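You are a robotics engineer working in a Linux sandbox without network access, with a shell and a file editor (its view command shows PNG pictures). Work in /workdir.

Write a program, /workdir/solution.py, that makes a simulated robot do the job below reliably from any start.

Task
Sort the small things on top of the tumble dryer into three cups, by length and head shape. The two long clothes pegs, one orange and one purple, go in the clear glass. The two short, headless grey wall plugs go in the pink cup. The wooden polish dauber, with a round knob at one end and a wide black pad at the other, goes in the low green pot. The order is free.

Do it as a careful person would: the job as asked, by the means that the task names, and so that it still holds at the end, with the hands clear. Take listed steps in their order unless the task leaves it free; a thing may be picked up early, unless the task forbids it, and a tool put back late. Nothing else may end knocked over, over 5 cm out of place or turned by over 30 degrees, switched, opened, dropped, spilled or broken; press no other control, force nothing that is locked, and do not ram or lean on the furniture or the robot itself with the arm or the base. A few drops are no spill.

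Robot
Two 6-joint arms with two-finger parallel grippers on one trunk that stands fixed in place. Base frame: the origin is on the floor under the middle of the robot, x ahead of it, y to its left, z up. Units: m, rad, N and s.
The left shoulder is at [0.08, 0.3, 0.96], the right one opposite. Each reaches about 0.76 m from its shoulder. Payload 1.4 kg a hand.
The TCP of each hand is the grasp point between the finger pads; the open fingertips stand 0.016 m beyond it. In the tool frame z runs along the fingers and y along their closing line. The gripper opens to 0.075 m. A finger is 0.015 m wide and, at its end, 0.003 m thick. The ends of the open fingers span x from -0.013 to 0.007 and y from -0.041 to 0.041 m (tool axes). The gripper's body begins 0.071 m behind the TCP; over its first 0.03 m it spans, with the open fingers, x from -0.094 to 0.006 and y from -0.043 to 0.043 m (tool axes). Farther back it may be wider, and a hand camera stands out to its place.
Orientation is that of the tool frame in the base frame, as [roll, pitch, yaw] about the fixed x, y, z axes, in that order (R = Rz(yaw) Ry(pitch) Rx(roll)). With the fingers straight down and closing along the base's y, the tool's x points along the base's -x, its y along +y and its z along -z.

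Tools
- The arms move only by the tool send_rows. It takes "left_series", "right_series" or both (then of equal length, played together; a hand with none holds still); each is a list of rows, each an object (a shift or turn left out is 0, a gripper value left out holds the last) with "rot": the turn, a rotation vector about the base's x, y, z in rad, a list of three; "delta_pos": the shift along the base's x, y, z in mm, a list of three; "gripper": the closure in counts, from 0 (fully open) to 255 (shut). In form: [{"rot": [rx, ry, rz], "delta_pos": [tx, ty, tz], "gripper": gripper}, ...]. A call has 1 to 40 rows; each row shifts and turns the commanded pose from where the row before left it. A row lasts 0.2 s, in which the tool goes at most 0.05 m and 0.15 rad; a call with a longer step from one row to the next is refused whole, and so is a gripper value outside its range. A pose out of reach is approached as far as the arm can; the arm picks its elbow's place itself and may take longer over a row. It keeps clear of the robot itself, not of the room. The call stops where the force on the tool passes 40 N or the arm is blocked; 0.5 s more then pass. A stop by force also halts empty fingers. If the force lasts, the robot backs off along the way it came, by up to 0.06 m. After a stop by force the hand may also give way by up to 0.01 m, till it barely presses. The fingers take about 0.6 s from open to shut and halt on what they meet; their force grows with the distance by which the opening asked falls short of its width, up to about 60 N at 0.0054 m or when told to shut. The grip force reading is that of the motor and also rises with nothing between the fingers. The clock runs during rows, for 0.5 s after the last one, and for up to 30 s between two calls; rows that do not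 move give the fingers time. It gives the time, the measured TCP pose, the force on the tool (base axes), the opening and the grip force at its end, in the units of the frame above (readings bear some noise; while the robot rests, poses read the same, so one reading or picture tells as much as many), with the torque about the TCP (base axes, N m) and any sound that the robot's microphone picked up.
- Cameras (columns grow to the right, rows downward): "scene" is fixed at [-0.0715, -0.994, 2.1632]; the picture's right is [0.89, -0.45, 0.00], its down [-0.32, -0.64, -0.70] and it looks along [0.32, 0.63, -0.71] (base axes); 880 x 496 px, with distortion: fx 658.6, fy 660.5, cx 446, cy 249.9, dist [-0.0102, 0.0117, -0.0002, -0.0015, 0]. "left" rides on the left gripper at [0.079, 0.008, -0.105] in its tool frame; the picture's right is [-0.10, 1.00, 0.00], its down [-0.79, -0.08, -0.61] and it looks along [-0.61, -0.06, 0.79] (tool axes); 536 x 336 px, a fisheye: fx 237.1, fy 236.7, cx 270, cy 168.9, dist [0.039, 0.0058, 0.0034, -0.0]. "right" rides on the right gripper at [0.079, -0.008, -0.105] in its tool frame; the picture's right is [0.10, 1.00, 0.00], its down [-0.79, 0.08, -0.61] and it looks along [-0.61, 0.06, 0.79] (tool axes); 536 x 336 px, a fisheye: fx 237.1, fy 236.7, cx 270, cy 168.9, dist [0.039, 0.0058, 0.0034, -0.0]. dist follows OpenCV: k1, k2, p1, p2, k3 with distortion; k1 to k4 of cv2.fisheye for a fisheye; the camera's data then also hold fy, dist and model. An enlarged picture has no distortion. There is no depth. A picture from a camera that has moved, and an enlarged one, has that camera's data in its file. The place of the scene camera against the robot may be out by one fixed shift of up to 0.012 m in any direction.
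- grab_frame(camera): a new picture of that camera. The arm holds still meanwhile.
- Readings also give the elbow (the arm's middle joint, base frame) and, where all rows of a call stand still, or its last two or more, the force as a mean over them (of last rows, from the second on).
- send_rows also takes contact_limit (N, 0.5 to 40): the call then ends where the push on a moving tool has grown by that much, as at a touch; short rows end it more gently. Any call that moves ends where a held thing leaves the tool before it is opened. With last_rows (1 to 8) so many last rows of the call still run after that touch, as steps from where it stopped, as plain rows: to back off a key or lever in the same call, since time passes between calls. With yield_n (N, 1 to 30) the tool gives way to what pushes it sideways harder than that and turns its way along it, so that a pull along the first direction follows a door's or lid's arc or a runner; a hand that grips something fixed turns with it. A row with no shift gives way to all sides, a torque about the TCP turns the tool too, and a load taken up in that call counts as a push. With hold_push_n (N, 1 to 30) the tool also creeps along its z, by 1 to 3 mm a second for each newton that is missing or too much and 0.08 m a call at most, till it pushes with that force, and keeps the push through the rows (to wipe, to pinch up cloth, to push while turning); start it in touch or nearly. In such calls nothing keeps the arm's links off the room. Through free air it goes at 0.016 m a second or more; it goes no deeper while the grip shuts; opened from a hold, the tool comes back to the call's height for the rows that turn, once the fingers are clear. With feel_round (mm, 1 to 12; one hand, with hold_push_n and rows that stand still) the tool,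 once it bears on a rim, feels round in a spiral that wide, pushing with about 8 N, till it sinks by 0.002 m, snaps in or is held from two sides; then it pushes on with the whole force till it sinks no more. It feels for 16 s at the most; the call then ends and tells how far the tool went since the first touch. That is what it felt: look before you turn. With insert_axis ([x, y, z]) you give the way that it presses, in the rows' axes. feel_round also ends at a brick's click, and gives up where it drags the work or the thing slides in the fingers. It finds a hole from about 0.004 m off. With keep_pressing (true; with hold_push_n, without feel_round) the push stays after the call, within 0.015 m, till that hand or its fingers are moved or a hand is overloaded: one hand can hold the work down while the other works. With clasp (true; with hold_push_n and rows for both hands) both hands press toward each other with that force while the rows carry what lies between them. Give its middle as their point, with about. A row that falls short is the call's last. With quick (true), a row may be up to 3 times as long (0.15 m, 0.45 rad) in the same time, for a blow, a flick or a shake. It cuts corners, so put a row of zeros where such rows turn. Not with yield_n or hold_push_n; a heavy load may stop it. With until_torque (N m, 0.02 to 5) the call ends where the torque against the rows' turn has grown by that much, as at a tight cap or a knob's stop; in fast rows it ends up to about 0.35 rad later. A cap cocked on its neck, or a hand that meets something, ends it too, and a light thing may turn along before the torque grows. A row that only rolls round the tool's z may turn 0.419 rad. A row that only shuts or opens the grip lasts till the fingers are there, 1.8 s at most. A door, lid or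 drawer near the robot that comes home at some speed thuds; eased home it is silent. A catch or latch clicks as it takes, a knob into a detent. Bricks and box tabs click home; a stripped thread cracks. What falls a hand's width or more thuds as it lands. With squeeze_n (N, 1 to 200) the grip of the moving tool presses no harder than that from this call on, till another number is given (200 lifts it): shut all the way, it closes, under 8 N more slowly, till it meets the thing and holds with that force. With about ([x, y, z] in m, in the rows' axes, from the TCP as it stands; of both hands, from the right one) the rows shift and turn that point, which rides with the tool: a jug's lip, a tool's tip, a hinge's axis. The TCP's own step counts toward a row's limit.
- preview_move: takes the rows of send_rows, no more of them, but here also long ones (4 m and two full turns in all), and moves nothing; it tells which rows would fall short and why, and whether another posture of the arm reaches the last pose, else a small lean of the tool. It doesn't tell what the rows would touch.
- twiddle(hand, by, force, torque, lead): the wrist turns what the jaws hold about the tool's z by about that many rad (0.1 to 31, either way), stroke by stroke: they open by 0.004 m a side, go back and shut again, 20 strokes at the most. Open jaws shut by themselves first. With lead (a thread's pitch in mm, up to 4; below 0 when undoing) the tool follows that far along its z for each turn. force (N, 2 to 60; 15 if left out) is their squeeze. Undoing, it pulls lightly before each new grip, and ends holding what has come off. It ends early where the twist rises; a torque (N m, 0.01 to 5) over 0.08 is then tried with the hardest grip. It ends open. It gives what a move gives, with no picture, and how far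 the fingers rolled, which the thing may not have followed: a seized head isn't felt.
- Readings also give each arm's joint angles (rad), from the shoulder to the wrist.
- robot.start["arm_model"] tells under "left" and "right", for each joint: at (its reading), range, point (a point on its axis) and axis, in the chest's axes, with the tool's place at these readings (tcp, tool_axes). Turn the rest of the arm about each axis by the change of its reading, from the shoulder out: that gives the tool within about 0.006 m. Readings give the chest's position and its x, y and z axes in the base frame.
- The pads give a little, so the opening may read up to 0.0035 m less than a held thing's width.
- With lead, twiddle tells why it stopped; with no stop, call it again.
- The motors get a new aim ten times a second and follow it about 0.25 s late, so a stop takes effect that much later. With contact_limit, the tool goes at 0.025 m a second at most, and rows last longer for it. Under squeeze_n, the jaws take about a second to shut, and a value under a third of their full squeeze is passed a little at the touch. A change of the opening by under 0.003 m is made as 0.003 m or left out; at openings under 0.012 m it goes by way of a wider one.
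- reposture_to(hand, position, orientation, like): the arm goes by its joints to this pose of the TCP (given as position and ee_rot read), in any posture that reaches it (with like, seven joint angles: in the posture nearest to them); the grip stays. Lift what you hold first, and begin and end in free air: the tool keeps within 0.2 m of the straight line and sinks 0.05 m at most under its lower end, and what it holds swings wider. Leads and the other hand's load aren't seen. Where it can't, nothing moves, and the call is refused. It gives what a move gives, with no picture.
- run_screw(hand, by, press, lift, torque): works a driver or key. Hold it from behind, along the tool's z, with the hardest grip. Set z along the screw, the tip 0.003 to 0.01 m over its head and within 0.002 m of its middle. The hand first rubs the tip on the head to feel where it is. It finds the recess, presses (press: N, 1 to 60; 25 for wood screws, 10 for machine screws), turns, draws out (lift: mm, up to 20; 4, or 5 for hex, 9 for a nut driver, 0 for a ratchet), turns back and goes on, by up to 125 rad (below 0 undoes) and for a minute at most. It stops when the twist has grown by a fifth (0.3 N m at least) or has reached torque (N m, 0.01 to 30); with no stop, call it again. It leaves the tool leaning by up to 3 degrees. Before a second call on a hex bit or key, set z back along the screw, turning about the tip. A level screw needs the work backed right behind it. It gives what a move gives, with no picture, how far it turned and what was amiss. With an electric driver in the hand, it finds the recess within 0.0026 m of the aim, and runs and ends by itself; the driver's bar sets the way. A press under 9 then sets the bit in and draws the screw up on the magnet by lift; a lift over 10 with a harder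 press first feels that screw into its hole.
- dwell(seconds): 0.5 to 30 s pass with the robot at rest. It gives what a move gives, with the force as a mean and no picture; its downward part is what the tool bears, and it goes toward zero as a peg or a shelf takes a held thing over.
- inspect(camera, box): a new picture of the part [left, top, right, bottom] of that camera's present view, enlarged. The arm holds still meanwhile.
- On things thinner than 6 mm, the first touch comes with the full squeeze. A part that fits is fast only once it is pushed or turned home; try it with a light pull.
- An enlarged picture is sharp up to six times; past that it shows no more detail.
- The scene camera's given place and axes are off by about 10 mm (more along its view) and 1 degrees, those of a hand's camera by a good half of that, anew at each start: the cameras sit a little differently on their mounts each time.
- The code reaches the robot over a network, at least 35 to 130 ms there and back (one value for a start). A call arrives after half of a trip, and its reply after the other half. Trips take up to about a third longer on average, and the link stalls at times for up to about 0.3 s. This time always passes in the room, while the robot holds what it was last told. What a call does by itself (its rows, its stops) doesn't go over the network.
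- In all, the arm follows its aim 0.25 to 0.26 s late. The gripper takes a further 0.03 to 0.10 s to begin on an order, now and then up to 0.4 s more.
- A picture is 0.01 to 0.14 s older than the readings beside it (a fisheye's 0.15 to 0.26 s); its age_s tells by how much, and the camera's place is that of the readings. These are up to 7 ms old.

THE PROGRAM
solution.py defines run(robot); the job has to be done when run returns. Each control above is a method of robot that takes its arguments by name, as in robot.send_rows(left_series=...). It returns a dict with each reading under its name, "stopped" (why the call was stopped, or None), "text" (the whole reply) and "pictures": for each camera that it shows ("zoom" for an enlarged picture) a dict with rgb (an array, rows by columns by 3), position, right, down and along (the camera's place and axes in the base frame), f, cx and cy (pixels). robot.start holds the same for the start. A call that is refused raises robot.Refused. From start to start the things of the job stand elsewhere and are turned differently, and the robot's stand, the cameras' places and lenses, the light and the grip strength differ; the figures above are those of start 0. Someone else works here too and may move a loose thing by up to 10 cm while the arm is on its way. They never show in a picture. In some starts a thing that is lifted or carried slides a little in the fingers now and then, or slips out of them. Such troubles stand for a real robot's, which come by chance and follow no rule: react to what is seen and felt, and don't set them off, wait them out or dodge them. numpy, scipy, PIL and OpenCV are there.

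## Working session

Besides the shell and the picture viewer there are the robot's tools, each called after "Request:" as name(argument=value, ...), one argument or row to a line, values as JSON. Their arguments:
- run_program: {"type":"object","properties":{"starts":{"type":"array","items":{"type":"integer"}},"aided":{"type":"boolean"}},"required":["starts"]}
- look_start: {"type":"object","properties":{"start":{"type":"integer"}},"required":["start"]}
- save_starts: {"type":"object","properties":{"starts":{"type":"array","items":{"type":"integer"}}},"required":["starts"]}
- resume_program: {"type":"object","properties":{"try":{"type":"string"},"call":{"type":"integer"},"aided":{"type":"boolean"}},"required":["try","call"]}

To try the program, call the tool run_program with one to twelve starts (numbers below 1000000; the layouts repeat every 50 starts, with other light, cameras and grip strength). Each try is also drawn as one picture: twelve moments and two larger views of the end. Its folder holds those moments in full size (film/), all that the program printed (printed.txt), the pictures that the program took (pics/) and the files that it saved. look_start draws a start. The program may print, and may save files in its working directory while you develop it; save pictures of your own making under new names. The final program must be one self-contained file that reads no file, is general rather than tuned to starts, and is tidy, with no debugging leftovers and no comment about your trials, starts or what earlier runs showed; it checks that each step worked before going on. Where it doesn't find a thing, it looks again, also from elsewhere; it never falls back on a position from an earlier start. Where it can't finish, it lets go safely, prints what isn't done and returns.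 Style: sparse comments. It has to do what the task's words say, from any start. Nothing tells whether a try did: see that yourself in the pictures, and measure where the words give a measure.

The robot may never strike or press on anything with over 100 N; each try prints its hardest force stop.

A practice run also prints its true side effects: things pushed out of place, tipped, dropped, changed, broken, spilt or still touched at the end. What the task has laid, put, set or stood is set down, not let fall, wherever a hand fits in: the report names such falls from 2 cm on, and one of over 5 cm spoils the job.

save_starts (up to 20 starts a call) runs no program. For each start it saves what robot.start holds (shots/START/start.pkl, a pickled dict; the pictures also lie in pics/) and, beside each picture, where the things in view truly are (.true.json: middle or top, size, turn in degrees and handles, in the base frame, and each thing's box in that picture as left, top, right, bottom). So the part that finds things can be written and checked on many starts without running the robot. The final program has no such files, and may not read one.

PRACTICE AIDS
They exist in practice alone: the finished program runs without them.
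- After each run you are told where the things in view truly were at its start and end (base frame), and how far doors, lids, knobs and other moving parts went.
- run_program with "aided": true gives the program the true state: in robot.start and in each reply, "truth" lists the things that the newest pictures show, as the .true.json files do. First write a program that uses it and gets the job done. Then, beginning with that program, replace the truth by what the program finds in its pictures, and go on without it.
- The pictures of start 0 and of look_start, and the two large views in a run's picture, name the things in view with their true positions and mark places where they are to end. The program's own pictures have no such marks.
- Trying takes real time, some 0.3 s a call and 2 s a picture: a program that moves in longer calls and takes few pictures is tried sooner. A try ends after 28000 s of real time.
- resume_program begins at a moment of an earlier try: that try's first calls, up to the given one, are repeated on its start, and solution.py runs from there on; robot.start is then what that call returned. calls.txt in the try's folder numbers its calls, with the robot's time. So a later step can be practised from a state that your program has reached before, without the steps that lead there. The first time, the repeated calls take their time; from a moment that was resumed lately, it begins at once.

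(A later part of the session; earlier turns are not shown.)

View /workdir/dev/m.png

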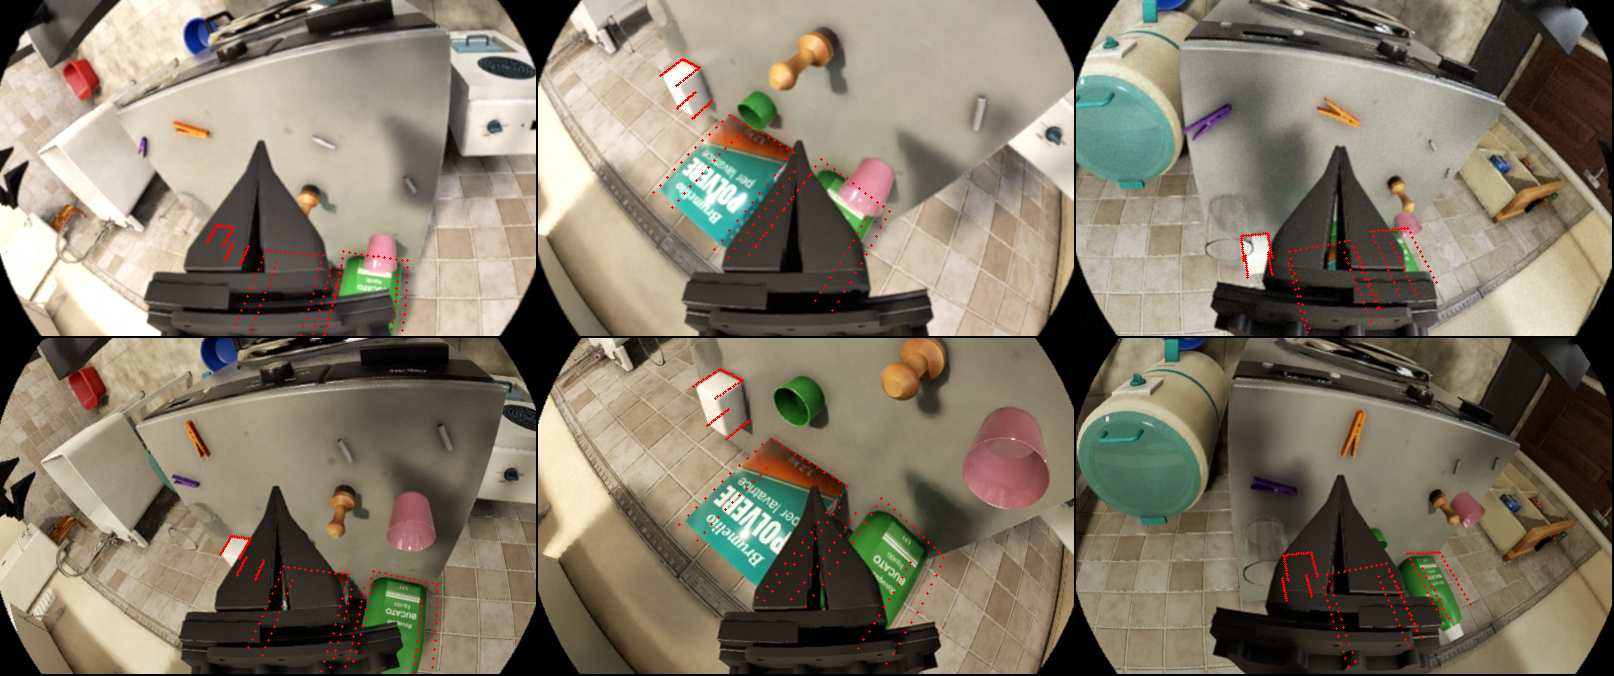

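```bash
cd /workdir; ls; wc -l src/*; cat src/build.sh; cat src/a_base.py
```

```text
dev
pics
runs
shots
solution.py
src
start0
  111 src/a_base.py
  190 src/b_cal.py
    4 src/build.sh
  234 src/c_things.py
  231 src/d_arm.py
  295 src/e_job.py
   50 src/z_dev.py
 1115 total
#!/bin/bash
cd /workdir/src; cat a_base.py b_cal.py c_things.py d_arm.py e_job.py > /workdir/dev/final.py
cat /workdir/dev/final.py z_dev.py > /workdir/dev/devsol.py
if [ "$1" = final ]; then cp /workdir/dev/final.py /workdir/solution.py; else cp /workdir/dev/devsol.py /workdir/solution.py; fi
"""Sort the pegs, the wall plugs and the dauber on the dryer into their cups.

The hand cameras calibrate the arms and find each thing by its outline. Every grasp is planned
together with its release, and both are checked in a fresh picture just before they are made.
"""
import itertools
from dataclasses import dataclass

import cv2
import numpy as np
from scipy import sparse
from scipy.spatial.transform import Rotation

SIGN = {"left": 1, "right": -1}
UP = np.array([0.0, 0.0, 1.0])
TABLE = 0.85
SAFE = TABLE + 0.118
OPENING = 0.075


# ---------------------------------------------------------------- arm and hand

# Joints: yaw, shoulder, elbow, wrist pitch, wrist yaw, roll.
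BASE, SHOULDER, UPPER, FORE, LINK, KINK = np.array([0.06, 0.3, 0.96]), 0.02, 0.264, 0.2523, 0.074, 0.24
WRIST = np.array([-0.0436, 0.0, -0.1665])
DOWN = np.diag([-1.0, 1.0, -1.0])
LOW = np.array([-1.6, -1.45, 0.72, -1.49, -1.4, -2.01])
HIGH = np.array([1.6, 1.9, 2.95, 1.49, 1.4, 2.01])
FRICTION = np.radians([0.16, 0.68, 0.48, 0.38, 0.2, 0.25])
HOME = np.array([0.0, 0.465, 1.627, 1.047, 0.0, 0.0])
PARK = np.array([0.75, -0.05, 1.6, 1.2, 0.0, 0.0])
SURVEY = np.array([[-0.25, 0.19, 1.41, 1.35, -0.35, -0.1], [-0.09, 0.53, 1.21, 0.78, -0.43, -0.62],
                   [0.11, 0.38, 1.48, 0.97, -0.58, -1.68], [-0.51, 0.6, 1.11, 1.21, 0.55, 1.87],
                   [-0.74, 0.43, 1.32, 0.86, -0.23, 1.83]])
PARTS = np.array([[-0.2, 0.2], [0.0, 0.22], [0.08, 0.08], [-0.08, 0.05], [-0.22, 0.03]])
# Finger sections along the tool's z: z, x of the back edge, thickness.
FINGER = np.array([[16, -7, 2.5], [4, -15, 4.5], [-10, -27, 7.5], [-19, -35, 10.5],
                   [-40, -55, 18.5], [-49, -70, 22], [-55, -93, 25], [-70, -93, 26]]) / 1000
FRONT = 0.0065
TIP = np.array([FRONT, 0.0, 0.015])


def turn(axis, angle):
    angle = np.asarray(angle, float)
    i, j = (axis + 1) % 3, (axis + 2) % 3
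    R = np.zeros(angle.shape + (3, 3))
    R[..., axis, axis] = 1
    R[..., i, i] = R[..., j, j] = np.cos(angle)
    R[..., j, i] = np.sin(angle)
    R[..., i, j] = -np.sin(angle)
    return R


def spin(v):
    return Rotation.from_rotvec(v).as_matrix()


def unit(v):
    return v / (np.linalg.norm(v, axis=-1, keepdims=True) + 1e-12)


def grid(*axes):
    return np.stack(np.meshgrid(*axes, indexing="ij"), -1).reshape(-1, len(axes))


def placed(points, p, R):
    return points @ np.swapaxes(R, -1, -2) + p[..., None, :]


def aim(yaw, tilt, side=0.0, roll=0.0):
    return turn(2, yaw) @ turn(1, -np.asarray(tilt)) @ turn(0, side) @ DOWN @ turn(2, roll)


def forward(side, q):
    yaw, a, b, c, s, roll = np.moveaxis(q, -1, 0)
    tilt = np.pi - a - b - c
    r = SHOULDER + UPPER * np.sin(a) + FORE * np.sin(a + b - KINK) + LINK * np.sin(tilt)
    z = UPPER * np.cos(a) + FORE * np.cos(a + b - KINK) - LINK * np.cos(tilt)
    R = aim(yaw, tilt, s, roll)
    return BASE * [1, SIGN[side], 1] + np.stack([r * np.cos(yaw), r * np.sin(yaw), z], -1) - R @ WRIST, R


def inverse(side, p, R):
    w = p + R @ WRIST - BASE * [1, SIGN[side], 1]
    yaw = np.arctan2(w[..., 1], w[..., 0])
    A = turn(2, -yaw) @ R
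    s = np.arcsin(np.clip(A[..., 1, 2], -1, 1))
    tilt = np.arctan2(A[..., 0, 2], -A[..., 2, 2])
    roll = np.arctan2(A[..., 1, 0], A[..., 1, 1])
    r = np.hypot(w[..., 0], w[..., 1]) - SHOULDER - LINK * np.sin(tilt)
    z = w[..., 2] + LINK * np.cos(tilt)
    bend = np.arccos(np.clip((r * r + z * z - UPPER ** 2 - FORE ** 2) / (2 * UPPER * FORE), -1, 1))
    a = np.arctan2(r, z) - np.arctan2(FORE * np.sin(bend), UPPER + FORE * np.cos(bend))
    return np.stack([yaw, a, bend + KINK, np.pi - a - bend - KINK - tilt, s, roll], -1)


def pose_of(reply, side):
    return np.array(reply[side + "_position"]), Rotation.from_euler("xyz", reply[side + "_ee_rot"]).as_matrix()


def hand_pieces(width):
    """Convex pieces of the fingers and the gripper's body, as points on their edges."""
    pieces = [np.vstack([grid([back, FRONT], sign * (width / 2 + np.array([0, thick])), [z]) for z, back, thick in np.linspace(a, b, 3)])
              for sign in (1, -1) for a, b in zip(FINGER, FINGER[1:])]
    return pieces + [grid(np.linspace(-0.094, FRONT, 4), np.linspace(-0.044, 0.044, 5), [-0.063, -0.09]),
                     grid([-0.07, -0.014], [-0.03, 0, 0.03], [-0.12, -0.15])]


def hand_points(width):
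    camera = grid([0.074, 0.1], [-0.012, 0.012], [-0.128, -0.102]), grid([0.02, 0.04, 0.06], [-0.008, 0.008], [-0.13, -0.114])
    return np.unique(np.vstack([*hand_pieces(width), *camera]), axis=0)
```

```bash
cd /workdir; cat src/b_cal.py
```

```text
# ---------------------------------------------------------------- pictures and calibration

# Per arm: six joint offsets, six sags, the camera's shift and turn on its mount, the shift of the whole arm.
ARM_SPREAD = np.r_[np.radians([0.6, 0.5, 0.6, 2.5, 2.5, 2.0, 0.01, 0.5, 0.5, 1.5, 1.5, 0.01]),
                   [0.005] * 3, np.radians([0.4] * 3), 0.003, 0.003, 0.006]
VIEW_SPREAD = np.r_[[0.0005] * 3, np.radians([0.1] * 3)]
# Middle hue and least saturation.
HUES = {"purple": (268, 0.28), "pink": (335, 0.16), "warm": (28, 0.28), "green": (118, 0.26), "teal": (176, 0.35)}


def joint_error(q, params):
    """True joint angles less the read ones."""
    yaw, a, b, c, s, roll = np.moveaxis(q, -1, 0)
    tilt = np.pi - a - b - c
    hand = 0.2 * np.sin(tilt)
    fore = hand + FORE * np.sin(a + b - KINK)
    across = 0.05 * np.tanh(8 * s * np.cos(tilt)) + 0.1 * s * np.cos(tilt)
    load = np.stack([0 * yaw, fore + UPPER * np.sin(a), fore, hand, across, 0 * yaw], -1)
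    return params[..., :6] + params[..., 6:12] * load


def arm_shift(side, params):
    """Joint errors turn the hand, but in the middle of the work space they hardly shift it."""
    return params[..., 18:] + forward(side, HOME)[0] - forward(side, HOME + joint_error(HOME, params))[0]


def true_pose(side, q, params):
    p, R = forward(side, q + joint_error(q, params))
    return p + arm_shift(side, params), R


class View:
    """A hand camera's picture, with the place of the camera as calibrated."""

    def __init__(self, picture, side, reply, params, load=None):
        self.side, self.rgb, self.lens = side, np.ascontiguousarray(picture["rgb"]), picture["dist"]
        self.focal, self.middle = np.array([picture["f"], picture["fy"]]), np.array([picture["cx"], picture["cy"]])
        p, R = pose_of(reply, side)
        self.q, self.width, self.load = inverse(side, p, R), reply[side + "_width"], load
        u, _, v = np.linalg.svd(np.array([picture["right"], picture["down"], picture["along"]]).T)
        self.mount = R.T @ (picture["position"] - p), R.T @ u @ v
        self.own = np.zeros(6)
        self.place(params)
        self.develop(params)

    def in_tool(self, params):
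        return self.mount[0] + params[..., 12:15], spin(params[..., 15:18]) @ self.mount[1]

    def camera(self, params):
        (p, R), (at, axes) = true_pose(self.side, self.q, params), self.in_tool(params)
        return p + np.einsum("...ij,...j->...i", R, at) + self.own[:3], spin(self.own[3:]) @ R @ axes

    def place(self, params):
        self.at, self.axes = self.camera(params)

    def bend(self, t):
        return 1 + t * t * np.polyval(self.lens[::-1], t * t)

    def pixels(self, d):
        r = np.hypot(d[..., :1], d[..., 1:2]) + 1e-12
        t = np.minimum(np.arctan2(r, d[..., 2:]), 1.5)
        return d[..., :2] / r * t * self.bend(t) * self.focal + self.middle

    def project(self, points):
        return self.pixels((points - self.at) @ self.axes)

    def project_tool(self, points, params):
        at, axes = self.in_tool(params)
        return self.pixels(np.einsum("...i,...ij->...j", points - at, axes))

    def rays(self, uv):
        xy = (uv - self.middle) / self.focal
        t = r = np.hypot(xy[:, :1], xy[:, 1:]) + 1e-12
        for _ in range(10):
            t = r / self.bend(t)
        return np.c_[xy / r * np.sin(t), np.cos(t)]

    def hull(self, uv):
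        return cv2.fillConvexPoly(np.zeros(self.rgb.shape[:2], np.uint8), cv2.convexHull(uv.round().astype(np.int32)), 1)

    def develop(self, params):
        """Mask the hand and the lens's dark corners; make masks of hue, against the top's grey, and log brightness."""
        v, u = np.indices(self.rgb.shape[:2])
        free = (np.hypot(u - self.middle[0], v - self.middle[1]) < 0.49 * u.shape[1]).astype(np.uint8)
        for piece in hand_pieces(self.width) + ([] if self.load is None else [self.load]):
            free &= 1 - self.hull(self.project_tool(piece, params))
        self.free = cv2.erode(free, cv2.getStructuringElement(cv2.MORPH_ELLIPSE, (9, 9)))
        uv = self.project(grid(np.arange(0.42, 0.8, 0.01), np.arange(-0.24, 0.25, 0.01), [TABLE]))
        u, v = uv[((uv >= 0) & (uv < free.shape[::-1])).all(1)].astype(int).T
        grey = self.rgb[v, u][self.free[v, u] > 0] + 1.0
        grey = grey[grey.min(1) > 0.6 * grey.max(1)]
        cast = np.median(grey / grey.mean(1, keepdims=True), 0) if len(grey) > 20 else np.array([1.06, 1.01, 0.93])
        hue, saturation, value = cv2.split(cv2.cvtColor((self.rgb / cast).astype(np.float32), cv2.COLOR_RGB2HSV))
        saturation *= value / (value + 12)
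        self.cues = {name: np.clip((28 - np.abs((hue - middle + 180) % 360 - 180)) / 8, 0, 1)
                     * np.clip((saturation - least) / 0.16 + 0.5, 0, 1) for name, (middle, least) in HUES.items()}
        self.colourless = cv2.erode((sum(self.cues.values()) < 0.5).astype(np.uint8), np.ones((7, 7)))
        self.cues["label"] = self.cues["teal"] + self.cues["warm"]
        self.cues["grey"] = self.cues["plain"] = self.cues["dark line"] = np.log(self.rgb.mean(2, dtype=np.float32) + 10)


def miss_of(at_a, a, at_b, b, kind, level):
    """The angle by which two lines of sight miss each other: anywhere (kind 0), or along x or y (1, 2) at a level."""
    na, nb = np.cross(at_b - at_a, a), np.cross(at_b - at_a, b)
    skew = np.sum(na * b, 1) / np.sqrt(np.sum(na * na + nb * nb, 1) + 1e-12)
    fa, fb = (np.minimum(d[:, 2:], -0.05) for d in (a, b))
    ra, rb = (level - at_a[:, 2:]) / fa, (level - at_b[:, 2:]) / fb
    gap = (at_a + ra * a - at_b - rb * b) / np.hypot(ra / fa, rb / fb)
    return np.choose(kind, [skew, gap[:, 0], gap[:, 1]])


class Calibration:
    """Finds the arms' joint errors and camera mounts from what their pictures have in common."""

    def __init__(self):
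        self.params = {side: np.zeros(len(ARM_SPREAD)) for side in SIGN}
        self.views, self.pairs, self.tips = [], [], {}
        self.sift = cv2.SIFT_create(contrastThreshold=0.012, enable_precise_upscale=True)

    def add(self, view):
        mask = cv2.erode(view.free, np.ones((13, 13)))
        keys, marks = self.sift.detectAndCompute(cv2.cvtColor(view.rgb, cv2.COLOR_RGB2GRAY), mask)
        view.keys = view.rays(np.array([k.pt for k in keys]).reshape(-1, 2))
        view.marks = np.sqrt(marks / marks.sum(1, keepdims=True)) if len(keys) > 20 else None
        for k, other in enumerate(self.views):
            if view.marks is not None and other.marks is not None and np.linalg.norm(view.at - other.at) > 0.02:
                like = view.marks @ other.marks.T
                best, top = like.argmax(1), np.partition(like, -2, axis=1)[:, -2:]
                good = np.nonzero((1 - top[:, 1] < 0.6 * (1 - top[:, 0])) & (like.argmax(0)[best] == np.arange(len(best))))[0]
                good = good[::len(good) // 60 + 1]
                self.link(len(self.views), k, 0, 0, view.keys[good], other.keys[best[good]])
        self.views.append(view)

    def link(self, i, j, kind, level, a, b):
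        self.pairs.append(np.c_[np.tile([i, j, kind, level], (len(a), 1)), a, b])

    def add_sightings(self, seen):
        """One point of known height, as each of several views places it."""
        rays = [(self.views.index(v), unit((p - v.at) @ v.axes)[None], p[2]) for v, p in seen]
        for (i, a, level), (j, b, _) in itertools.combinations(rays, 2):
            for kind in (1, 2):
                self.link(i, j, kind, level, a, b)

    def add_tip(self, views):
        """The shut fingers are what stays dark in all pictures of one hand."""
        grey = np.sort([v.rgb.mean(2) for v in views], 0)[-2]
        left, top = views[0].project_tool(TIP, self.params[views[0].side]).astype(int) - 30
        patch = grey[top:top + 60, left:left + 60]
        parts = cv2.connectedComponents((patch < (np.median(patch[:10]) + patch[-1].min()) / 2).astype(np.uint8))[1]
        v, u = np.nonzero(parts == parts[-1, patch[-1].argmin()])
        if 0 < v.min() < 50:
            self.tips[views[0].side] = views[0], np.array([left + u[v < v.min() + 4].mean(), top + v.min()])

    def solve(self, gates):
        pairs, n, m = np.vstack(self.pairs), len(self.views), len(ARM_SPREAD)
        (i, j, kind), level = pairs[:, :3].astype(int).T, pairs[:, 3:4]
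        own = {side: slice(m * k, m * k + m) for k, side in enumerate(SIGN)}
        spread = np.r_[ARM_SPREAD, ARM_SPREAD, np.tile(VIEW_SPREAD, n)]
        x = np.concatenate([self.params[side] for side in SIGN] + [v.own for v in self.views])
        for gate in gates:
            chain = np.zeros((n, 6, len(x)))
            for k, v in enumerate(self.views):
                at, axes = v.camera(self.params[v.side] + 1e-5 * np.eye(m))
                w = axes @ v.axes.T
                chain[k, :, own[v.side]] = np.c_[at - v.at, w[:, 2, 1], w[:, 0, 2], w[:, 1, 0]].T * 1e5
                chain[k, :, 2 * m + 6 * k:2 * m + 6 * k + 6] = np.eye(6)
            chain = chain.reshape(6 * n, -1)
            at, axes = np.array([v.at for v in self.views]), np.array([v.axes for v in self.views])
            sight = [at[i], np.einsum("nij,nj->ni", axes[i], pairs[:, 4:7]), at[j], np.einsum("nij,nj->ni", axes[j], pairs[:, 7:])]
            miss = miss_of(*sight, kind, level)
            slope = [miss_of(*sight[:k], s + (np.cross(e, s) if k % 2 else e), *sight[k + 1:], kind, level) - miss
                     for k, s in enumerate(sight) for e in 1e-6 * np.eye(3)]
            scale = np.where(kind, max(gate, 0.006), gate)
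            weight = 1 / (1 + (miss / scale) ** 2) / (1.5 * scale)
            columns = np.c_[6 * i[:, None] + np.arange(6), 6 * j[:, None] + np.arange(6)]
            J = sparse.csr_matrix(((1e6 * weight * slope).T.ravel(), columns.ravel(), 12 * np.arange(len(miss) + 1)), (len(miss), 6 * n))
            normal = chain.T @ (J.T @ J) @ chain + np.diag(spread ** -2.0)
            pull = chain.T @ (J.T @ (miss * weight)) + x / spread ** 2
            for side, (v, uv) in self.tips.items():
                here = v.project_tool(TIP, self.params[side])
                J = (v.project_tool(TIP, self.params[side] + 1e-5 * np.eye(m)) - here) * 1e5
                normal[own[side], own[side]] += J @ J.T
                pull[own[side]] += J @ (here - uv)
            x = x - np.linalg.solve(normal, pull)
            self.params = dict(zip(SIGN, x[:2 * m].reshape(2, m)))
            for v, slack in zip(self.views, x[2 * m:].reshape(n, 6)):
                v.own = slack
                v.place(self.params[v.side])
```

```bash
cd /workdir; cat src/c_things.py
```

```text
# ---------------------------------------------------------------- the things and how they are found

# Cues whose edges count either way round, with the slope at which an edge begins to count.
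GREYS = {"grey": 0.04, "plain": 0.015, "dark line": 0.015}
HALF_TOP = 0.299


def ring(z, radius, count=36):
    normals = np.exp(2j * np.pi * np.arange(count) / count)
    return z / 1000, radius * normals, normals, np.ones(count)


def lines(z, *parts):
    """Straight edges (from, to, weight) in mm, with what they bound on their left; a weight below 0 asks for no edge."""
    points, normals, weights = [], [], []
    for a, b, weight in parts:
        count = int(np.clip(abs(b - a) / 4, 2, 10))
        points += list(a + (b - a) * (np.arange(count) + 0.5) / count)
        normals += [-1j * (b - a) / abs(b - a)] * count
        weights += [weight] * count
    return z / 1000, np.array(points), np.array(normals), np.array(weights)


def outline(z, profile, closed=True):
    """The outline of a shape given by its half widths along its length."""
    corners = [complex(u, w) for u, w in profile[::-1]] + [complex(u, -w) for u, w in profile]
    return lines(z, *[(corners[k - 1], corners[k], 1) for k in range(0 if closed else 1, len(corners))])


def standing(profile, count=24):
    """Sections of a round thing, from its heights and radii in mm."""
    angles = np.arange(count) * 2 * np.pi / count
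    return np.array([[(r * np.cos(a), r * np.sin(a), z) for a in angles] for z, r in profile]) / 1000


def lying(profile):
    return standing(profile, 12)[..., ::-1] + max(r for _, r in profile) / 1000 * UP


@dataclass(eq=False)
class Kind:
    cue: str
    layers: list            # outlines at one or more heights
    yaws: tuple             # range of turns to search
    solid: tuple            # half length, half width, radius round them, height
    least: float            # score of a true match
    shape: np.ndarray = None    # its sections
    hollow: tuple = None    # of a cup: inner radius below and above, height of the floor and of the rim
    grips: tuple = ()       # place along the thing, direction of its long part, opening to let go, cost
    widths: tuple = None    # opening to take it, least and most while held
    hang: tuple = None      # best tilt from grasp to release, and its tolerance


ROUND, ANY, FACING = (0, 0.1), (0, 2 * np.pi), (-0.34, 0.35)
PEG_SHAPE, PLUG_SHAPE = [(-36, 11), (36, 5.5)], [(u, 4) for u in (-18, -6, 6, 18)]
DAUBER_SHAPE = [(-42, 17), (-26, 18), (-18, 18), (-8, 8), (18, 8), (24, 11), (32, 13), (39, 11), (43, 6)]
PEG = dict(layers=[outline(z, PEG_SHAPE) for z in (1, 11)], yaws=ANY, solid=(0.036, 0.01, 0, 0.011), least=0.4,
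           shape=np.array([grid([u], [-w, w], [0, 11]) for u, w in np.linspace(*PEG_SHAPE, 8)]) / 1000,
           grips=((0.022, np.pi, 0.026, 0), (-0.014, 0, 0.03, 1.0)), widths=(0.044, 0.006, 0.026), hang=(1.0, 0.5))
KINDS = {
    "powder box": Kind("label", [outline(1, [(-40, 86), (0, 86)], False)], FACING, (0.04, 0.088, 0, 0.23), 0.15),
    "jug": Kind("green", [outline(16, [(-45, 70), (0, 70)], False)], FACING, (0.03, 0.06, 0.018, 0.27), 0.15),
    "pink cup": Kind("pink", [ring(0, 28), ring(60, 33)], ROUND, (0, 0, 0.034, 0.06), 0.3,
                     standing([(0, 28), (60, 33)]), (0.027, 0.0315, 0.004, 0.06)),
    "green pot": Kind("green", [ring(0, 28), ring(35, 29.5)], ROUND, (0, 0, 0.03, 0.09), 0.29,
                      standing([(0, 28), (35, 29.5)]), (0.0265, 0.0275, 0.004, 0.035)),
    "glass": Kind("dark line", [ring(92, 36.5), ring(92, 39)], ROUND, (0, 0, 0.04, 0.092), 0.28,
                  standing([(91, 38), (92, 38)]), (0.032, 0.036, 0.012, 0.092)),
    "salt": Kind("grey", [outline(60, [(-48, 28), (48, 28)]), outline(1, [(-48, 29), (-8, 29)], False)], FACING,
                 (0.05, 0.03, 0, 0.06), 0.18),
    "dauber": Kind("warm", [ring(17, 18), ring(79, 12)], ROUND, (0, 0, 0.018, 0.085), 0.4, standing(DAUBER_SHAPE, 12) + 0.042 * UP,
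                   grips=((0, 0, 0.05, 0),), widths=(0.058, 0.018, 0.031), hang=(0, 0.42)),
    "fallen dauber": Kind("warm", [outline(16, DAUBER_SHAPE[1:])], ANY, (0.042, 0.017, 0, 0.036), 0.42, lying(DAUBER_SHAPE),
                          grips=((0.031, np.pi, 0.046, 0),), widths=(0.056, 0.013, 0.031), hang=(1.57, 0.55)),
    "orange peg": Kind("warm", **PEG),
    "purple peg": Kind("purple", **PEG),
    "plug": Kind("plain", [lines(4, *[(-16 + w, 16 + w, 1) for w in (-3.5j, 0, 3.5j)], *[(u - 4j, u + 4j, 3) for u in (-18, 18)],
                                 *[(u + w, u + 10 + w, -1.5) for u in (-33, 23) for w in (-3.5j, 0, 3.5j)],
                                 *[(-12 + w, 12 + w, -1) for w in (-14j, 14j)])],
                 (0, np.pi), (0.018, 0.004, 0, 0.008), 0.28, lying(PLUG_SHAPE),
                 grips=((0.006, np.pi, 0.018, 0), (-0.006, 0, 0.018, 0)), widths=(0.034, 0.003, 0.012), hang=(0.7, 1.2)),
}
GOALS = {"dauber": "green pot", "orange peg": "glass", "purple peg": "glass", "plug": "pink cup"}


@dataclass(eq=False)
class Thing:
    name: str
    kind: Kind
    pose: np.ndarray = None     # x, y and turn; None while its place is unknown
    done: bool = False
    tries: int = 0

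    def frame(self):
        return np.r_[self.pose[:2], TABLE], turn(2, self.pose[2])


@dataclass
class Match:
    pose: np.ndarray
    score: float
    share: float = 1.0  # how much of the outline is in view


def edges(image, cue, scale):
    """The directions of an image's edges as complex numbers, short for faint ones; scale is in pixels a millimetre."""
    image = cv2.GaussianBlur(image, None, 0.8 if cue in GREYS else 1.2)
    if cue in ("plain", "dark line"):
        ground = cv2.medianBlur((45 * image + 0.5).astype(np.uint8), 2 * int(7 * scale + 0.5) + 1) / np.float32(45)
        image = np.minimum(image - cv2.GaussianBlur(ground, None, 0.7), 0 if cue == "dark line" else 9)
    slope = (cv2.Sobel(image, -1, 0, 1) + 1j * cv2.Sobel(image, -1, 1, 0)) / 8
    slope /= np.sqrt(slope.real ** 2 + slope.imag ** 2 + GREYS.get(cue, 0.1) ** 2)
    return slope * slope if cue in GREYS else -slope


def blurred(field):
    return cv2.GaussianBlur(field.real, None, 1) + 1j * cv2.GaussianBlur(field.imag, None, 1)


def edge_field(views, cue, z, corner, size):
    """Direction of the edges that the views agree on at a level, in millimetre cells."""
    cells = np.asarray(size) // 8
    nodes = grid(*[corner[k] + (8 * np.arange(-1, cells[k] + 1) + 3.5) / 1000 for k in (0, 1)], [z]).reshape(*cells + 2, 3)

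    def fine(a):
        return cv2.resize(a.astype(np.float32), None, fx=8, fy=8)[8:-8, 8:-8]

    total, seen = np.zeros(8 * cells, np.complex64), np.zeros(8 * cells, np.float32)
    for v in views:
        uv, reach = fine(v.project(nodes)), np.linalg.norm(nodes - v.at, axis=-1)
        sharpness = np.clip(v.focal[0] ** 2 * (v.at[2] - z - 0.01) / reach ** 3 / 1e6, 0, 1)
        weight = fine(sharpness) * cv2.erode(cv2.remap(v.free, uv, None, cv2.INTER_NEAREST), np.ones((5, 5)))
        field = edges(cv2.remap(v.cues[cue], uv, None, cv2.INTER_LINEAR), cue, 1)
        if cue == "plain":
            field *= cv2.remap(v.colourless, uv, None, cv2.INTER_NEAREST)
        total += weight * field
        seen += weight
    return blurred(total / (seen + 0.05))


def scores(kind, views, middle, span, yaws, step):
    """Score of a kind's outlines for each turn and each place within span of middle, and these places."""
    order, count = 2 if kind.cue in GREYS else 1, np.full(2, 2 * int(span * 1000 / step) + 1)
    margin = int(max(np.abs(layer[1]).max() for layer in kind.layers)) + 4
    first = middle[:2] - (count - 1) / 2000 * step
    score = np.zeros((len(yaws), *count), np.float32)
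    for z, points, normals, weights in kind.layers:
        field = edge_field(views, kind.cue, TABLE + z, first - margin / 1000, count * step + 2 * margin + 8)
        weights = (weights / weights[weights > 0].sum() / len(kind.layers)).astype(np.float32)
        for k, yaw in enumerate(yaws):
            for p, n, w in zip(points * np.exp(1j * yaw), normals * np.exp(1j * yaw), weights):
                i, j = margin + round(p.real), margin + round(p.imag)
                cut = field[i:i + count[0] * step:step, j:j + count[1] * step:step]
                score[k] += w * ((cut * np.complex64(n.conjugate() ** order)).real if w > 0 else np.abs(cut))
    return score, first + np.moveaxis(np.indices(count), 0, -1) * step / 1000


def silhouette(sections):
    """Pixels round a shape whose sections are given in pixels, and the outward directions there."""
    corner = sections.min((0, 1)) - 2
    canvas = np.zeros((4 * (sections.max((0, 1)) - corner + 2)).astype(int)[::-1], np.uint8)
    for pair in zip(sections, sections[1:]):
        cv2.fillConvexPoly(canvas, cv2.convexHull((4 * (np.vstack(pair) - corner)).round().astype(np.int32)), 1)
    uv = max(cv2.findContours(canvas, cv2.RETR_EXTERNAL, cv2.CHAIN_APPROX_NONE)[0], key=len)[::8, 0] / 4 + corner
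    outward = (np.roll(uv, -1, 0) - np.roll(uv, 1, 0)) @ [1, -1j]
    return uv, outward / (np.abs(outward) + 1e-9)


def fit(kind, views, pose, span, leeway=0.0):
    """The place within span at which the views best show a kind's silhouette; its height may be off by the leeway."""
    # The dauber's black pad has no colour to show.
    shape = placed(kind.shape[1:] if len(kind.shape) == len(DAUBER_SHAPE) else kind.shape, np.r_[pose[:2], TABLE], turn(2, pose[2]))
    middle, across = shape.mean((0, 1)), np.linspace(-span, span, 17)
    shifts = grid(across, across, np.unique(np.linspace(-leeway, leeway, 13)))
    total, seen, whole = np.zeros(len(shifts)), np.zeros(len(shifts)), 1
    for v in views:
        centre, distance = v.project(middle), np.linalg.norm(middle - v.at)
        if distance > 0.05 and (np.abs(centre - v.middle) < v.middle + 40).all():
            uv, outward = silhouette(v.project(shape))
            zoom = distance / np.linalg.norm(middle + shifts - v.at, axis=1)
            uv = (v.project(middle + shifts)[:, None] + zoom[:, None, None] * (uv - centre)).astype(np.float32)
            field = edges(v.cues[kind.cue], kind.cue, v.focal[0] / distance / 1000) * (v.colourless if kind.cue == "plain" else 1)
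            field = cv2.remap((blurred(field) * v.free)[..., None].view(np.float32), uv, None, cv2.INTER_LINEAR) @ [1, 1j]
            total += (field @ outward.conjugate() ** (2 if kind.cue in GREYS else 1)).real
            seen += cv2.remap(v.free, uv, None, cv2.INTER_NEAREST).sum(1)
            whole += len(outward)
    score = total / np.maximum(seen + 10, 0.4 * seen.max())
    k = np.argmax(score - 0.06 * np.sum(shifts ** 2, 1) / 0.01 ** 2 * (leeway > 0))
    return Match(pose + shifts[k] * [1, 1, 0], score[k], seen[len(seen) // 2] / whole)


def refine(kind, views, pose):
    """The best match near a pose, by the outlines and, for a kind with a shape, by that too."""
    yaws = pose[2] + (np.zeros(1) if kind.yaws == ROUND else np.linspace(-0.2, 0.2, 11))
    score, places = scores(kind, views, pose, 0.005, yaws, 1)
    k, i, j = np.unravel_index(score.argmax(), score.shape)
    match = Match(np.r_[places[i, j], yaws[k]], score[k, i, j])
    if kind.shape is not None:
        match = fit(kind, views, match.pose, 0.008)
        match.score = (match.score + score[k, i, j]) / 2
    return match


def search(kind, views, middle, span, count=4):
    """The best matches within span of middle."""
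    yaws = np.arange(*kind.yaws, 0.17)
    score, places = scores(kind, views, middle, span, yaws, 3)
    for _ in range(count):
        k, i, j = np.unravel_index(score.argmax(), score.shape)
        yield refine(kind, views, np.r_[places[i, j], yaws[k]])
        score[:, np.linalg.norm(places - places[i, j], axis=-1) < 0.02] = -1


def colour_inside(thing, cup, views):
    """How well the views agree that some spot in a cup has the thing's colour."""
    across = np.arange(-0.028, 0.03, 0.004)
    spots = grid(across, across, np.arange(0.02, 0.08, 0.004))
    spots = spots[np.hypot(spots[:, 0], spots[:, 1]) < cup.kind.hollow[0]] + cup.frame()[0]
    votes, seen = 0, 1
    for v in views:
        uv = v.project(spots)[None].astype(np.float32)
        free = cv2.remap(v.free, uv, None, cv2.INTER_NEAREST)
        votes, seen = votes + free * cv2.remap(v.cues[thing.kind.cue], uv, None, cv2.INTER_LINEAR), seen + free
    return np.max(votes / seen)


def find_top(views):
    """The middle of the dryer's top, from its front and side edges."""
    field, width = edge_field(views, "grey", TABLE, (0.2, -0.48), (560, 960)).real, round(2000 * HALF_TOP)
    front = field[:260, 280:680].mean(1).argmax()
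    across = -field[front + 20:].mean(0)
    return np.array([0.2 + front / 1000, -0.48 + (across[:-width] + across[width:]).argmax() / 1000]) + HALF_TOP
```

```bash
cd /workdir; cat src/d_arm.py
```

```text
# ---------------------------------------------------------------- moving

class Trouble(Exception):
    """A step did not work out; the job looks round and goes on."""


def clearance(points, things):
    """The least distance of each set of points from these things; small flat ones count as a little farther."""
    least = np.full(points.shape[:-2], np.inf)
    flat, height = (points[..., 0] + 1j * points[..., 1]).astype(np.complex64), (points[..., 2] - TABLE).astype(np.float32)
    for thing in things:
        a, b, radius, top = thing.kind.solid
        d = (flat - np.complex64(complex(*thing.pose[:2]))) * np.complex64(np.exp(-1j * thing.pose[2]))
        beside = np.hypot(np.maximum(np.abs(d.real) - a, 0), np.maximum(np.abs(d.imag) - b, 0)) - radius
        gap = np.hypot(np.maximum(beside, 0), np.maximum(height - top, 0))
        least = np.minimum(least, gap.min(-1) + (0.006 if top < 0.02 else 0))
    return least


def crowding(gap, wanted=0.022):
    return np.where(gap < 0.0065, 1000, 6 * np.maximum(1 - gap / wanted, 0) ** 2)


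class Arm:
    def __init__(self, job, side):
        self.job, self.side = job, side
        self.sent, self.slip = self.q, np.zeros(6)

    @property
    def q(self):
        return inverse(self.side, *pose_of(self.job.reply, self.side))

    @property
    def width(self):
        return self.job.reply[self.side + "_width"]

    @property
    def load(self):
        return self.job.held.load if self.job.held and self.job.held.arm is self else None

    @property
    def params(self):
        return self.job.calibration.params[self.side]

    def mirrored(self, q):
        return q * [SIGN[self.side], 1, 1, 1, SIGN[self.side], SIGN[self.side]]

    def pose(self, q=None):
        return true_pose(self.side, self.q if q is None else q, self.params)

    def joints(self, p, R):
        """The readings at which the hand truly has this pose, and by how much they pass the joints' limits."""
        true = inverse(self.side, p - arm_shift(self.side, self.params), R)
        q = true - joint_error(true - joint_error(true, self.params), self.params)
        return q, np.maximum(np.maximum(LOW - np.minimum(q, true), np.maximum(q, true) - HIGH), 0).sum(-1)

    def points(self):
        return np.vstack([hand_points(self.width)] + ([] if self.load is None else [self.load]))

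    def send(self, rows, **options):
        for k in range(0, len(rows), 40):
            self.job.reply = self.job.robot.send_rows(**{self.side + "_series": rows[k:k + 40]}, **options)
            if self.job.reply["stopped"]:
                self.sent, self.slip = self.q, np.zeros(6)
                raise Trouble(self.job.reply["stopped"])

    def grip(self, width):
        if abs(width - self.width) > 0.002:
            self.send([{"gripper": int(np.clip(round(255 * (1 - width / OPENING)), 0, 255))}], squeeze_n=SQUEEZE)

    def follow(self, path, step=0.035):
        """Move along a path of joint readings. The order leads each joint by its friction; other lag fades on the way."""
        def steps(q):
            p, R = forward(self.side, q)
            return np.diff(p, axis=0), Rotation.from_matrix(R[1:] @ R[:-1].transpose(0, 2, 1)).as_rotvec()

        path = np.vstack([self.q, path])
        path = np.vstack([np.linspace(a, b, 4, endpoint=False) for a, b in zip(path, path[1:])] + [path[-1]])
        slips = np.array(list(itertools.accumulate(np.diff(path, axis=0), lambda s, dq: np.clip(s + dq / 0.003, -1, 1), initial=self.slip)))
        way = np.r_[0, np.cumsum(np.linalg.norm(steps(path)[0], axis=1))][:, None]
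        # A share of the other lag is put down to not knowing just where the order stands.
        lag = 0.8 * (self.sent - path[0] - FRICTION * self.slip)
        orders = path + FRICTION * slips + lag * np.exp(-way / 0.02)
        shift, spun = (np.linalg.norm(s, axis=1) for s in steps(orders))
        time = np.r_[0, np.cumsum(np.maximum(shift / step, spun / (3.8 * step)) + 1e-9)]
        marks = np.linspace(0, time[-1], int(time[-1]) + 2)
        rows = [{"delta_pos": (1000 * a).tolist(), "rot": b.tolist()}
                for a, b in zip(*steps(np.column_stack([np.interp(marks, time, joint) for joint in orders.T])))]
        self.sent, self.slip = orders[-1], slips[-1]
        self.send(rows + [{}])

    def line(self, p, R, step=0.012, tries=1):
        """Go straight to a pose, and with more tries make up for what is left."""
        for k in range(tries):
            here, axes = self.pose()
            if k and np.linalg.norm((p - here) * [1, 1, 0.5]) < 0.0018:
                break
            t = np.linspace(0, 1, int(np.linalg.norm(p - here) / 0.01) + 2)[1:, None]
            q = self.joints(here + t * (p - here), spin(t * Rotation.from_matrix(R @ axes.T).as_rotvec()) @ axes)[0]
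            self.follow(np.clip(q, LOW - 0.02, HIGH + 0.02), step)

    def upward(self, p, R):
        """The path straight up from a pose till all is above the cups; the hand tilts outward where the arm needs it."""
        points, path, extra = self.points(), [], 0.0
        across = turn(2, inverse(self.side, p, R)[0])[:, 1]
        for height in np.arange(0, 0.25, 0.008):
            extras = extra + np.arange(0, 0.3, 0.01)
            axes = spin(-extras[:, None] * across) @ R
            q, excess = self.joints(p + height * UP, axes)
            k = excess.argmin()
            extra = extras[k]
            path.append(np.clip(q[k], LOW, HIGH))
            if placed(points, *self.pose(path[-1]))[:, 2].min() > SAFE:
                break

    def travel(self, goal):
        """Rise, then go to these joint readings on a bow that keeps off things and keeps a load over the top."""
        rise = self.upward(*self.pose())
        t = np.linspace(0, 1, 25)[:, None]
        bows = grid([0, -0.2, 0.2], [0, -0.08, -0.16, -0.3, -0.5, 0.2], [0, 0.25, 0.5, 0.8, -0.25], [0, -0.25], [0], [0])
        points, best = self.points()[::3], (np.inf, None)
        for bow in sorted(bows, key=np.linalg.norm):
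            if np.linalg.norm(bow) > best[0]:
                break
            path = np.clip(rise[-1] + t * (goal - rise[-1]) + np.sin(np.pi * t) * bow, LOW, HIGH)
            p, R = self.pose(path)
            cloud = placed(points, p, R)
            low = cloud[..., 2].min(-1)
            cost = np.linalg.norm(bow) + 100 * max(min(SAFE - 0.004, low[0], low[-1]) - 0.002 - low.min(), 0)
            cost += np.mean(crowding(clearance(cloud, self.job.obstacles()), 0.03))
            if self.load is not None:
                cost += self.job.exposure(placed(self.load, p, R).mean(1)) + 5 * np.mean(np.maximum(low - SAFE, 0))
            if cost < best[0]:
                best = cost, path
        if len(rise) > 2:
            self.follow(rise[1:], 0.02)
        if np.abs(goal - self.q).max() > 0.03:
            self.follow(best[1][1:], 0.038 if self.load is None else 0.028)


# ---------------------------------------------------------------- planning

SQUEEZE = 20
EMPTY = 0.003
HOVER = 0.03
KNOB = 0.074


@dataclass
class Step:
    """A pose of the hand against a thing, to be reached straight down from rise above it."""
    cost: float
    p: np.ndarray
    R: np.ndarray
    rise: float

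    def at(self, thing):
        origin, axes = thing.frame()
        return origin + axes @ self.p, axes @ self.R


@dataclass
class Plan:
    thing: Thing
    arm: Arm
    grasp: Step
    load: np.ndarray    # the thing's points in the tool frame
    tilt: float
    grip: tuple
    release: Step = None


def cheapest(arm, thing, steps, points, obstacles, limit=100):
    """Of these steps (costs, places, axes, rises), the cheapest that the arm reaches with the hand clear."""
    cost, p, R, rise = steps
    origin, axes = thing.frame()
    at, turned = origin + p @ axes.T, axes @ R
    q, excess = arm.joints(at, turned)
    excess += arm.joints(at + rise[:, None] * UP, turned)[1]
    cost = np.where(excess > 0, np.inf, cost + 0.4 * q[:, 4] ** 2 + 0.08 * q[:, 5] ** 2 + 3 * np.maximum(0.95 - q[:, 2], 0))
    best = None
    for k in np.argsort(cost)[:60]:
        if cost[k] >= limit:
            break
        cloud = placed(points, at[k] + np.linspace(0, 0.09, 4)[:, None] * UP, turned[k])
        body = cloud[0, points[:, 2] < -0.06, 2].min() - TABLE
        total = cost[k] + crowding(min(clearance(cloud, obstacles).min(), body))
        if total < limit:
            best, limit = Step(total, p[k], R[k], rise[k]), total
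    return best


def grasp_steps(kind, grip, tilt):
    """Poses that take a thing at this grip and tilt; the first lies square to it."""
    place, way, _, cost = grip
    if kind.yaws == ROUND:
        R = aim(np.arange(0, 2 * np.pi, 0.1), tilt)
        p, cost = KNOB * UP - R @ [-0.003, 0, 0.005], np.full(len(R), 0.5 * tilt ** 2)
    else:
        skew, side = grid([0, 0.15, -0.15, 0.3, -0.3, 0.45, -0.45, 0.6, -0.6], [0, 0.08, -0.08, 0.16, -0.16]).T
        R = aim(way + np.pi + skew, tilt, side)
        p = [place, 0, 0] - R @ [0, 0, 0.012]
        p[:, 2] = -(R[:, 2] @ grid([FINGER[0, 1], FRONT], [-kind.widths[0] / 2, kind.widths[0] / 2], [FINGER[0, 0]]).T).min(1)
        cost = cost + 8 * skew ** 2 + 60 * side ** 2 + 1.5 * tilt ** 2
    return cost, p, R, np.full(len(R), HOVER)


def release_steps(plan, cup, filled):
    """Poses that hold the load as deep in a cup as the hand can go, for each tilt and from each side."""
    (below, above, floor, top), outside, margin = cup.kind.hollow, cup.kind.solid[2], 0.005
    kind, floor = plan.thing.kind, floor + filled
    tilts = np.arange(-0.3, 1.4, 0.06)
    tilts = tilts[np.abs(tilts - plan.tilt - kind.hang[0]) <= kind.hang[1]]
    cloud = placed(np.vstack([plan.load, hand_points(plan.grip[2])]), np.zeros(3), aim(0, tilts))
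    load = cloud[:, :len(plan.load)]
    shifts = np.linspace(-0.022, 0.022, 23) - load[..., 0].mean(1, keepdims=True)
    radius = np.hypot(cloud[:, None, :, 0] + shifts[..., None], cloud[:, None, :, 1])
    ground = np.interp(radius, [below - margin, above - margin, above - margin + 1e-4, outside + margin, outside + margin + 1e-4],
                       [floor, top, top + margin, top + margin, margin])
    height = (ground - cloud[:, None, :, 2]).max(-1)
    foot = height + load[..., 2].min(1, keepdims=True)
    widest = np.where((cloud[:, None, :, 2] + height[..., None] < top) & (radius < outside), radius, 0).max(-1)
    cost = 70 * (foot - floor) + 40 * widest + np.where(foot > top - 0.012, np.inf, 0)
    best = np.arange(len(tilts)), cost.argmin(1)
    cost = cost[best] + 1.5 * ((tilts - plan.tilt - kind.hang[0]) / kind.hang[1]) ** 2 + 2 * np.maximum(tilts - 0.9, 0)
    yaws = np.arange(-1.6, 1.6, 0.08)[:, None]
    p = np.stack([shifts[best] * np.cos(yaws), shifts[best] * np.sin(yaws), height[best] + 0 * yaws], -1)
    return (cost + 0 * yaws).ravel(), p.reshape(-1, 3), aim(yaws, tilts).reshape(-1, 3, 3), (top + 0.014 - foot[best] + 0 * yaws).ravel()
```

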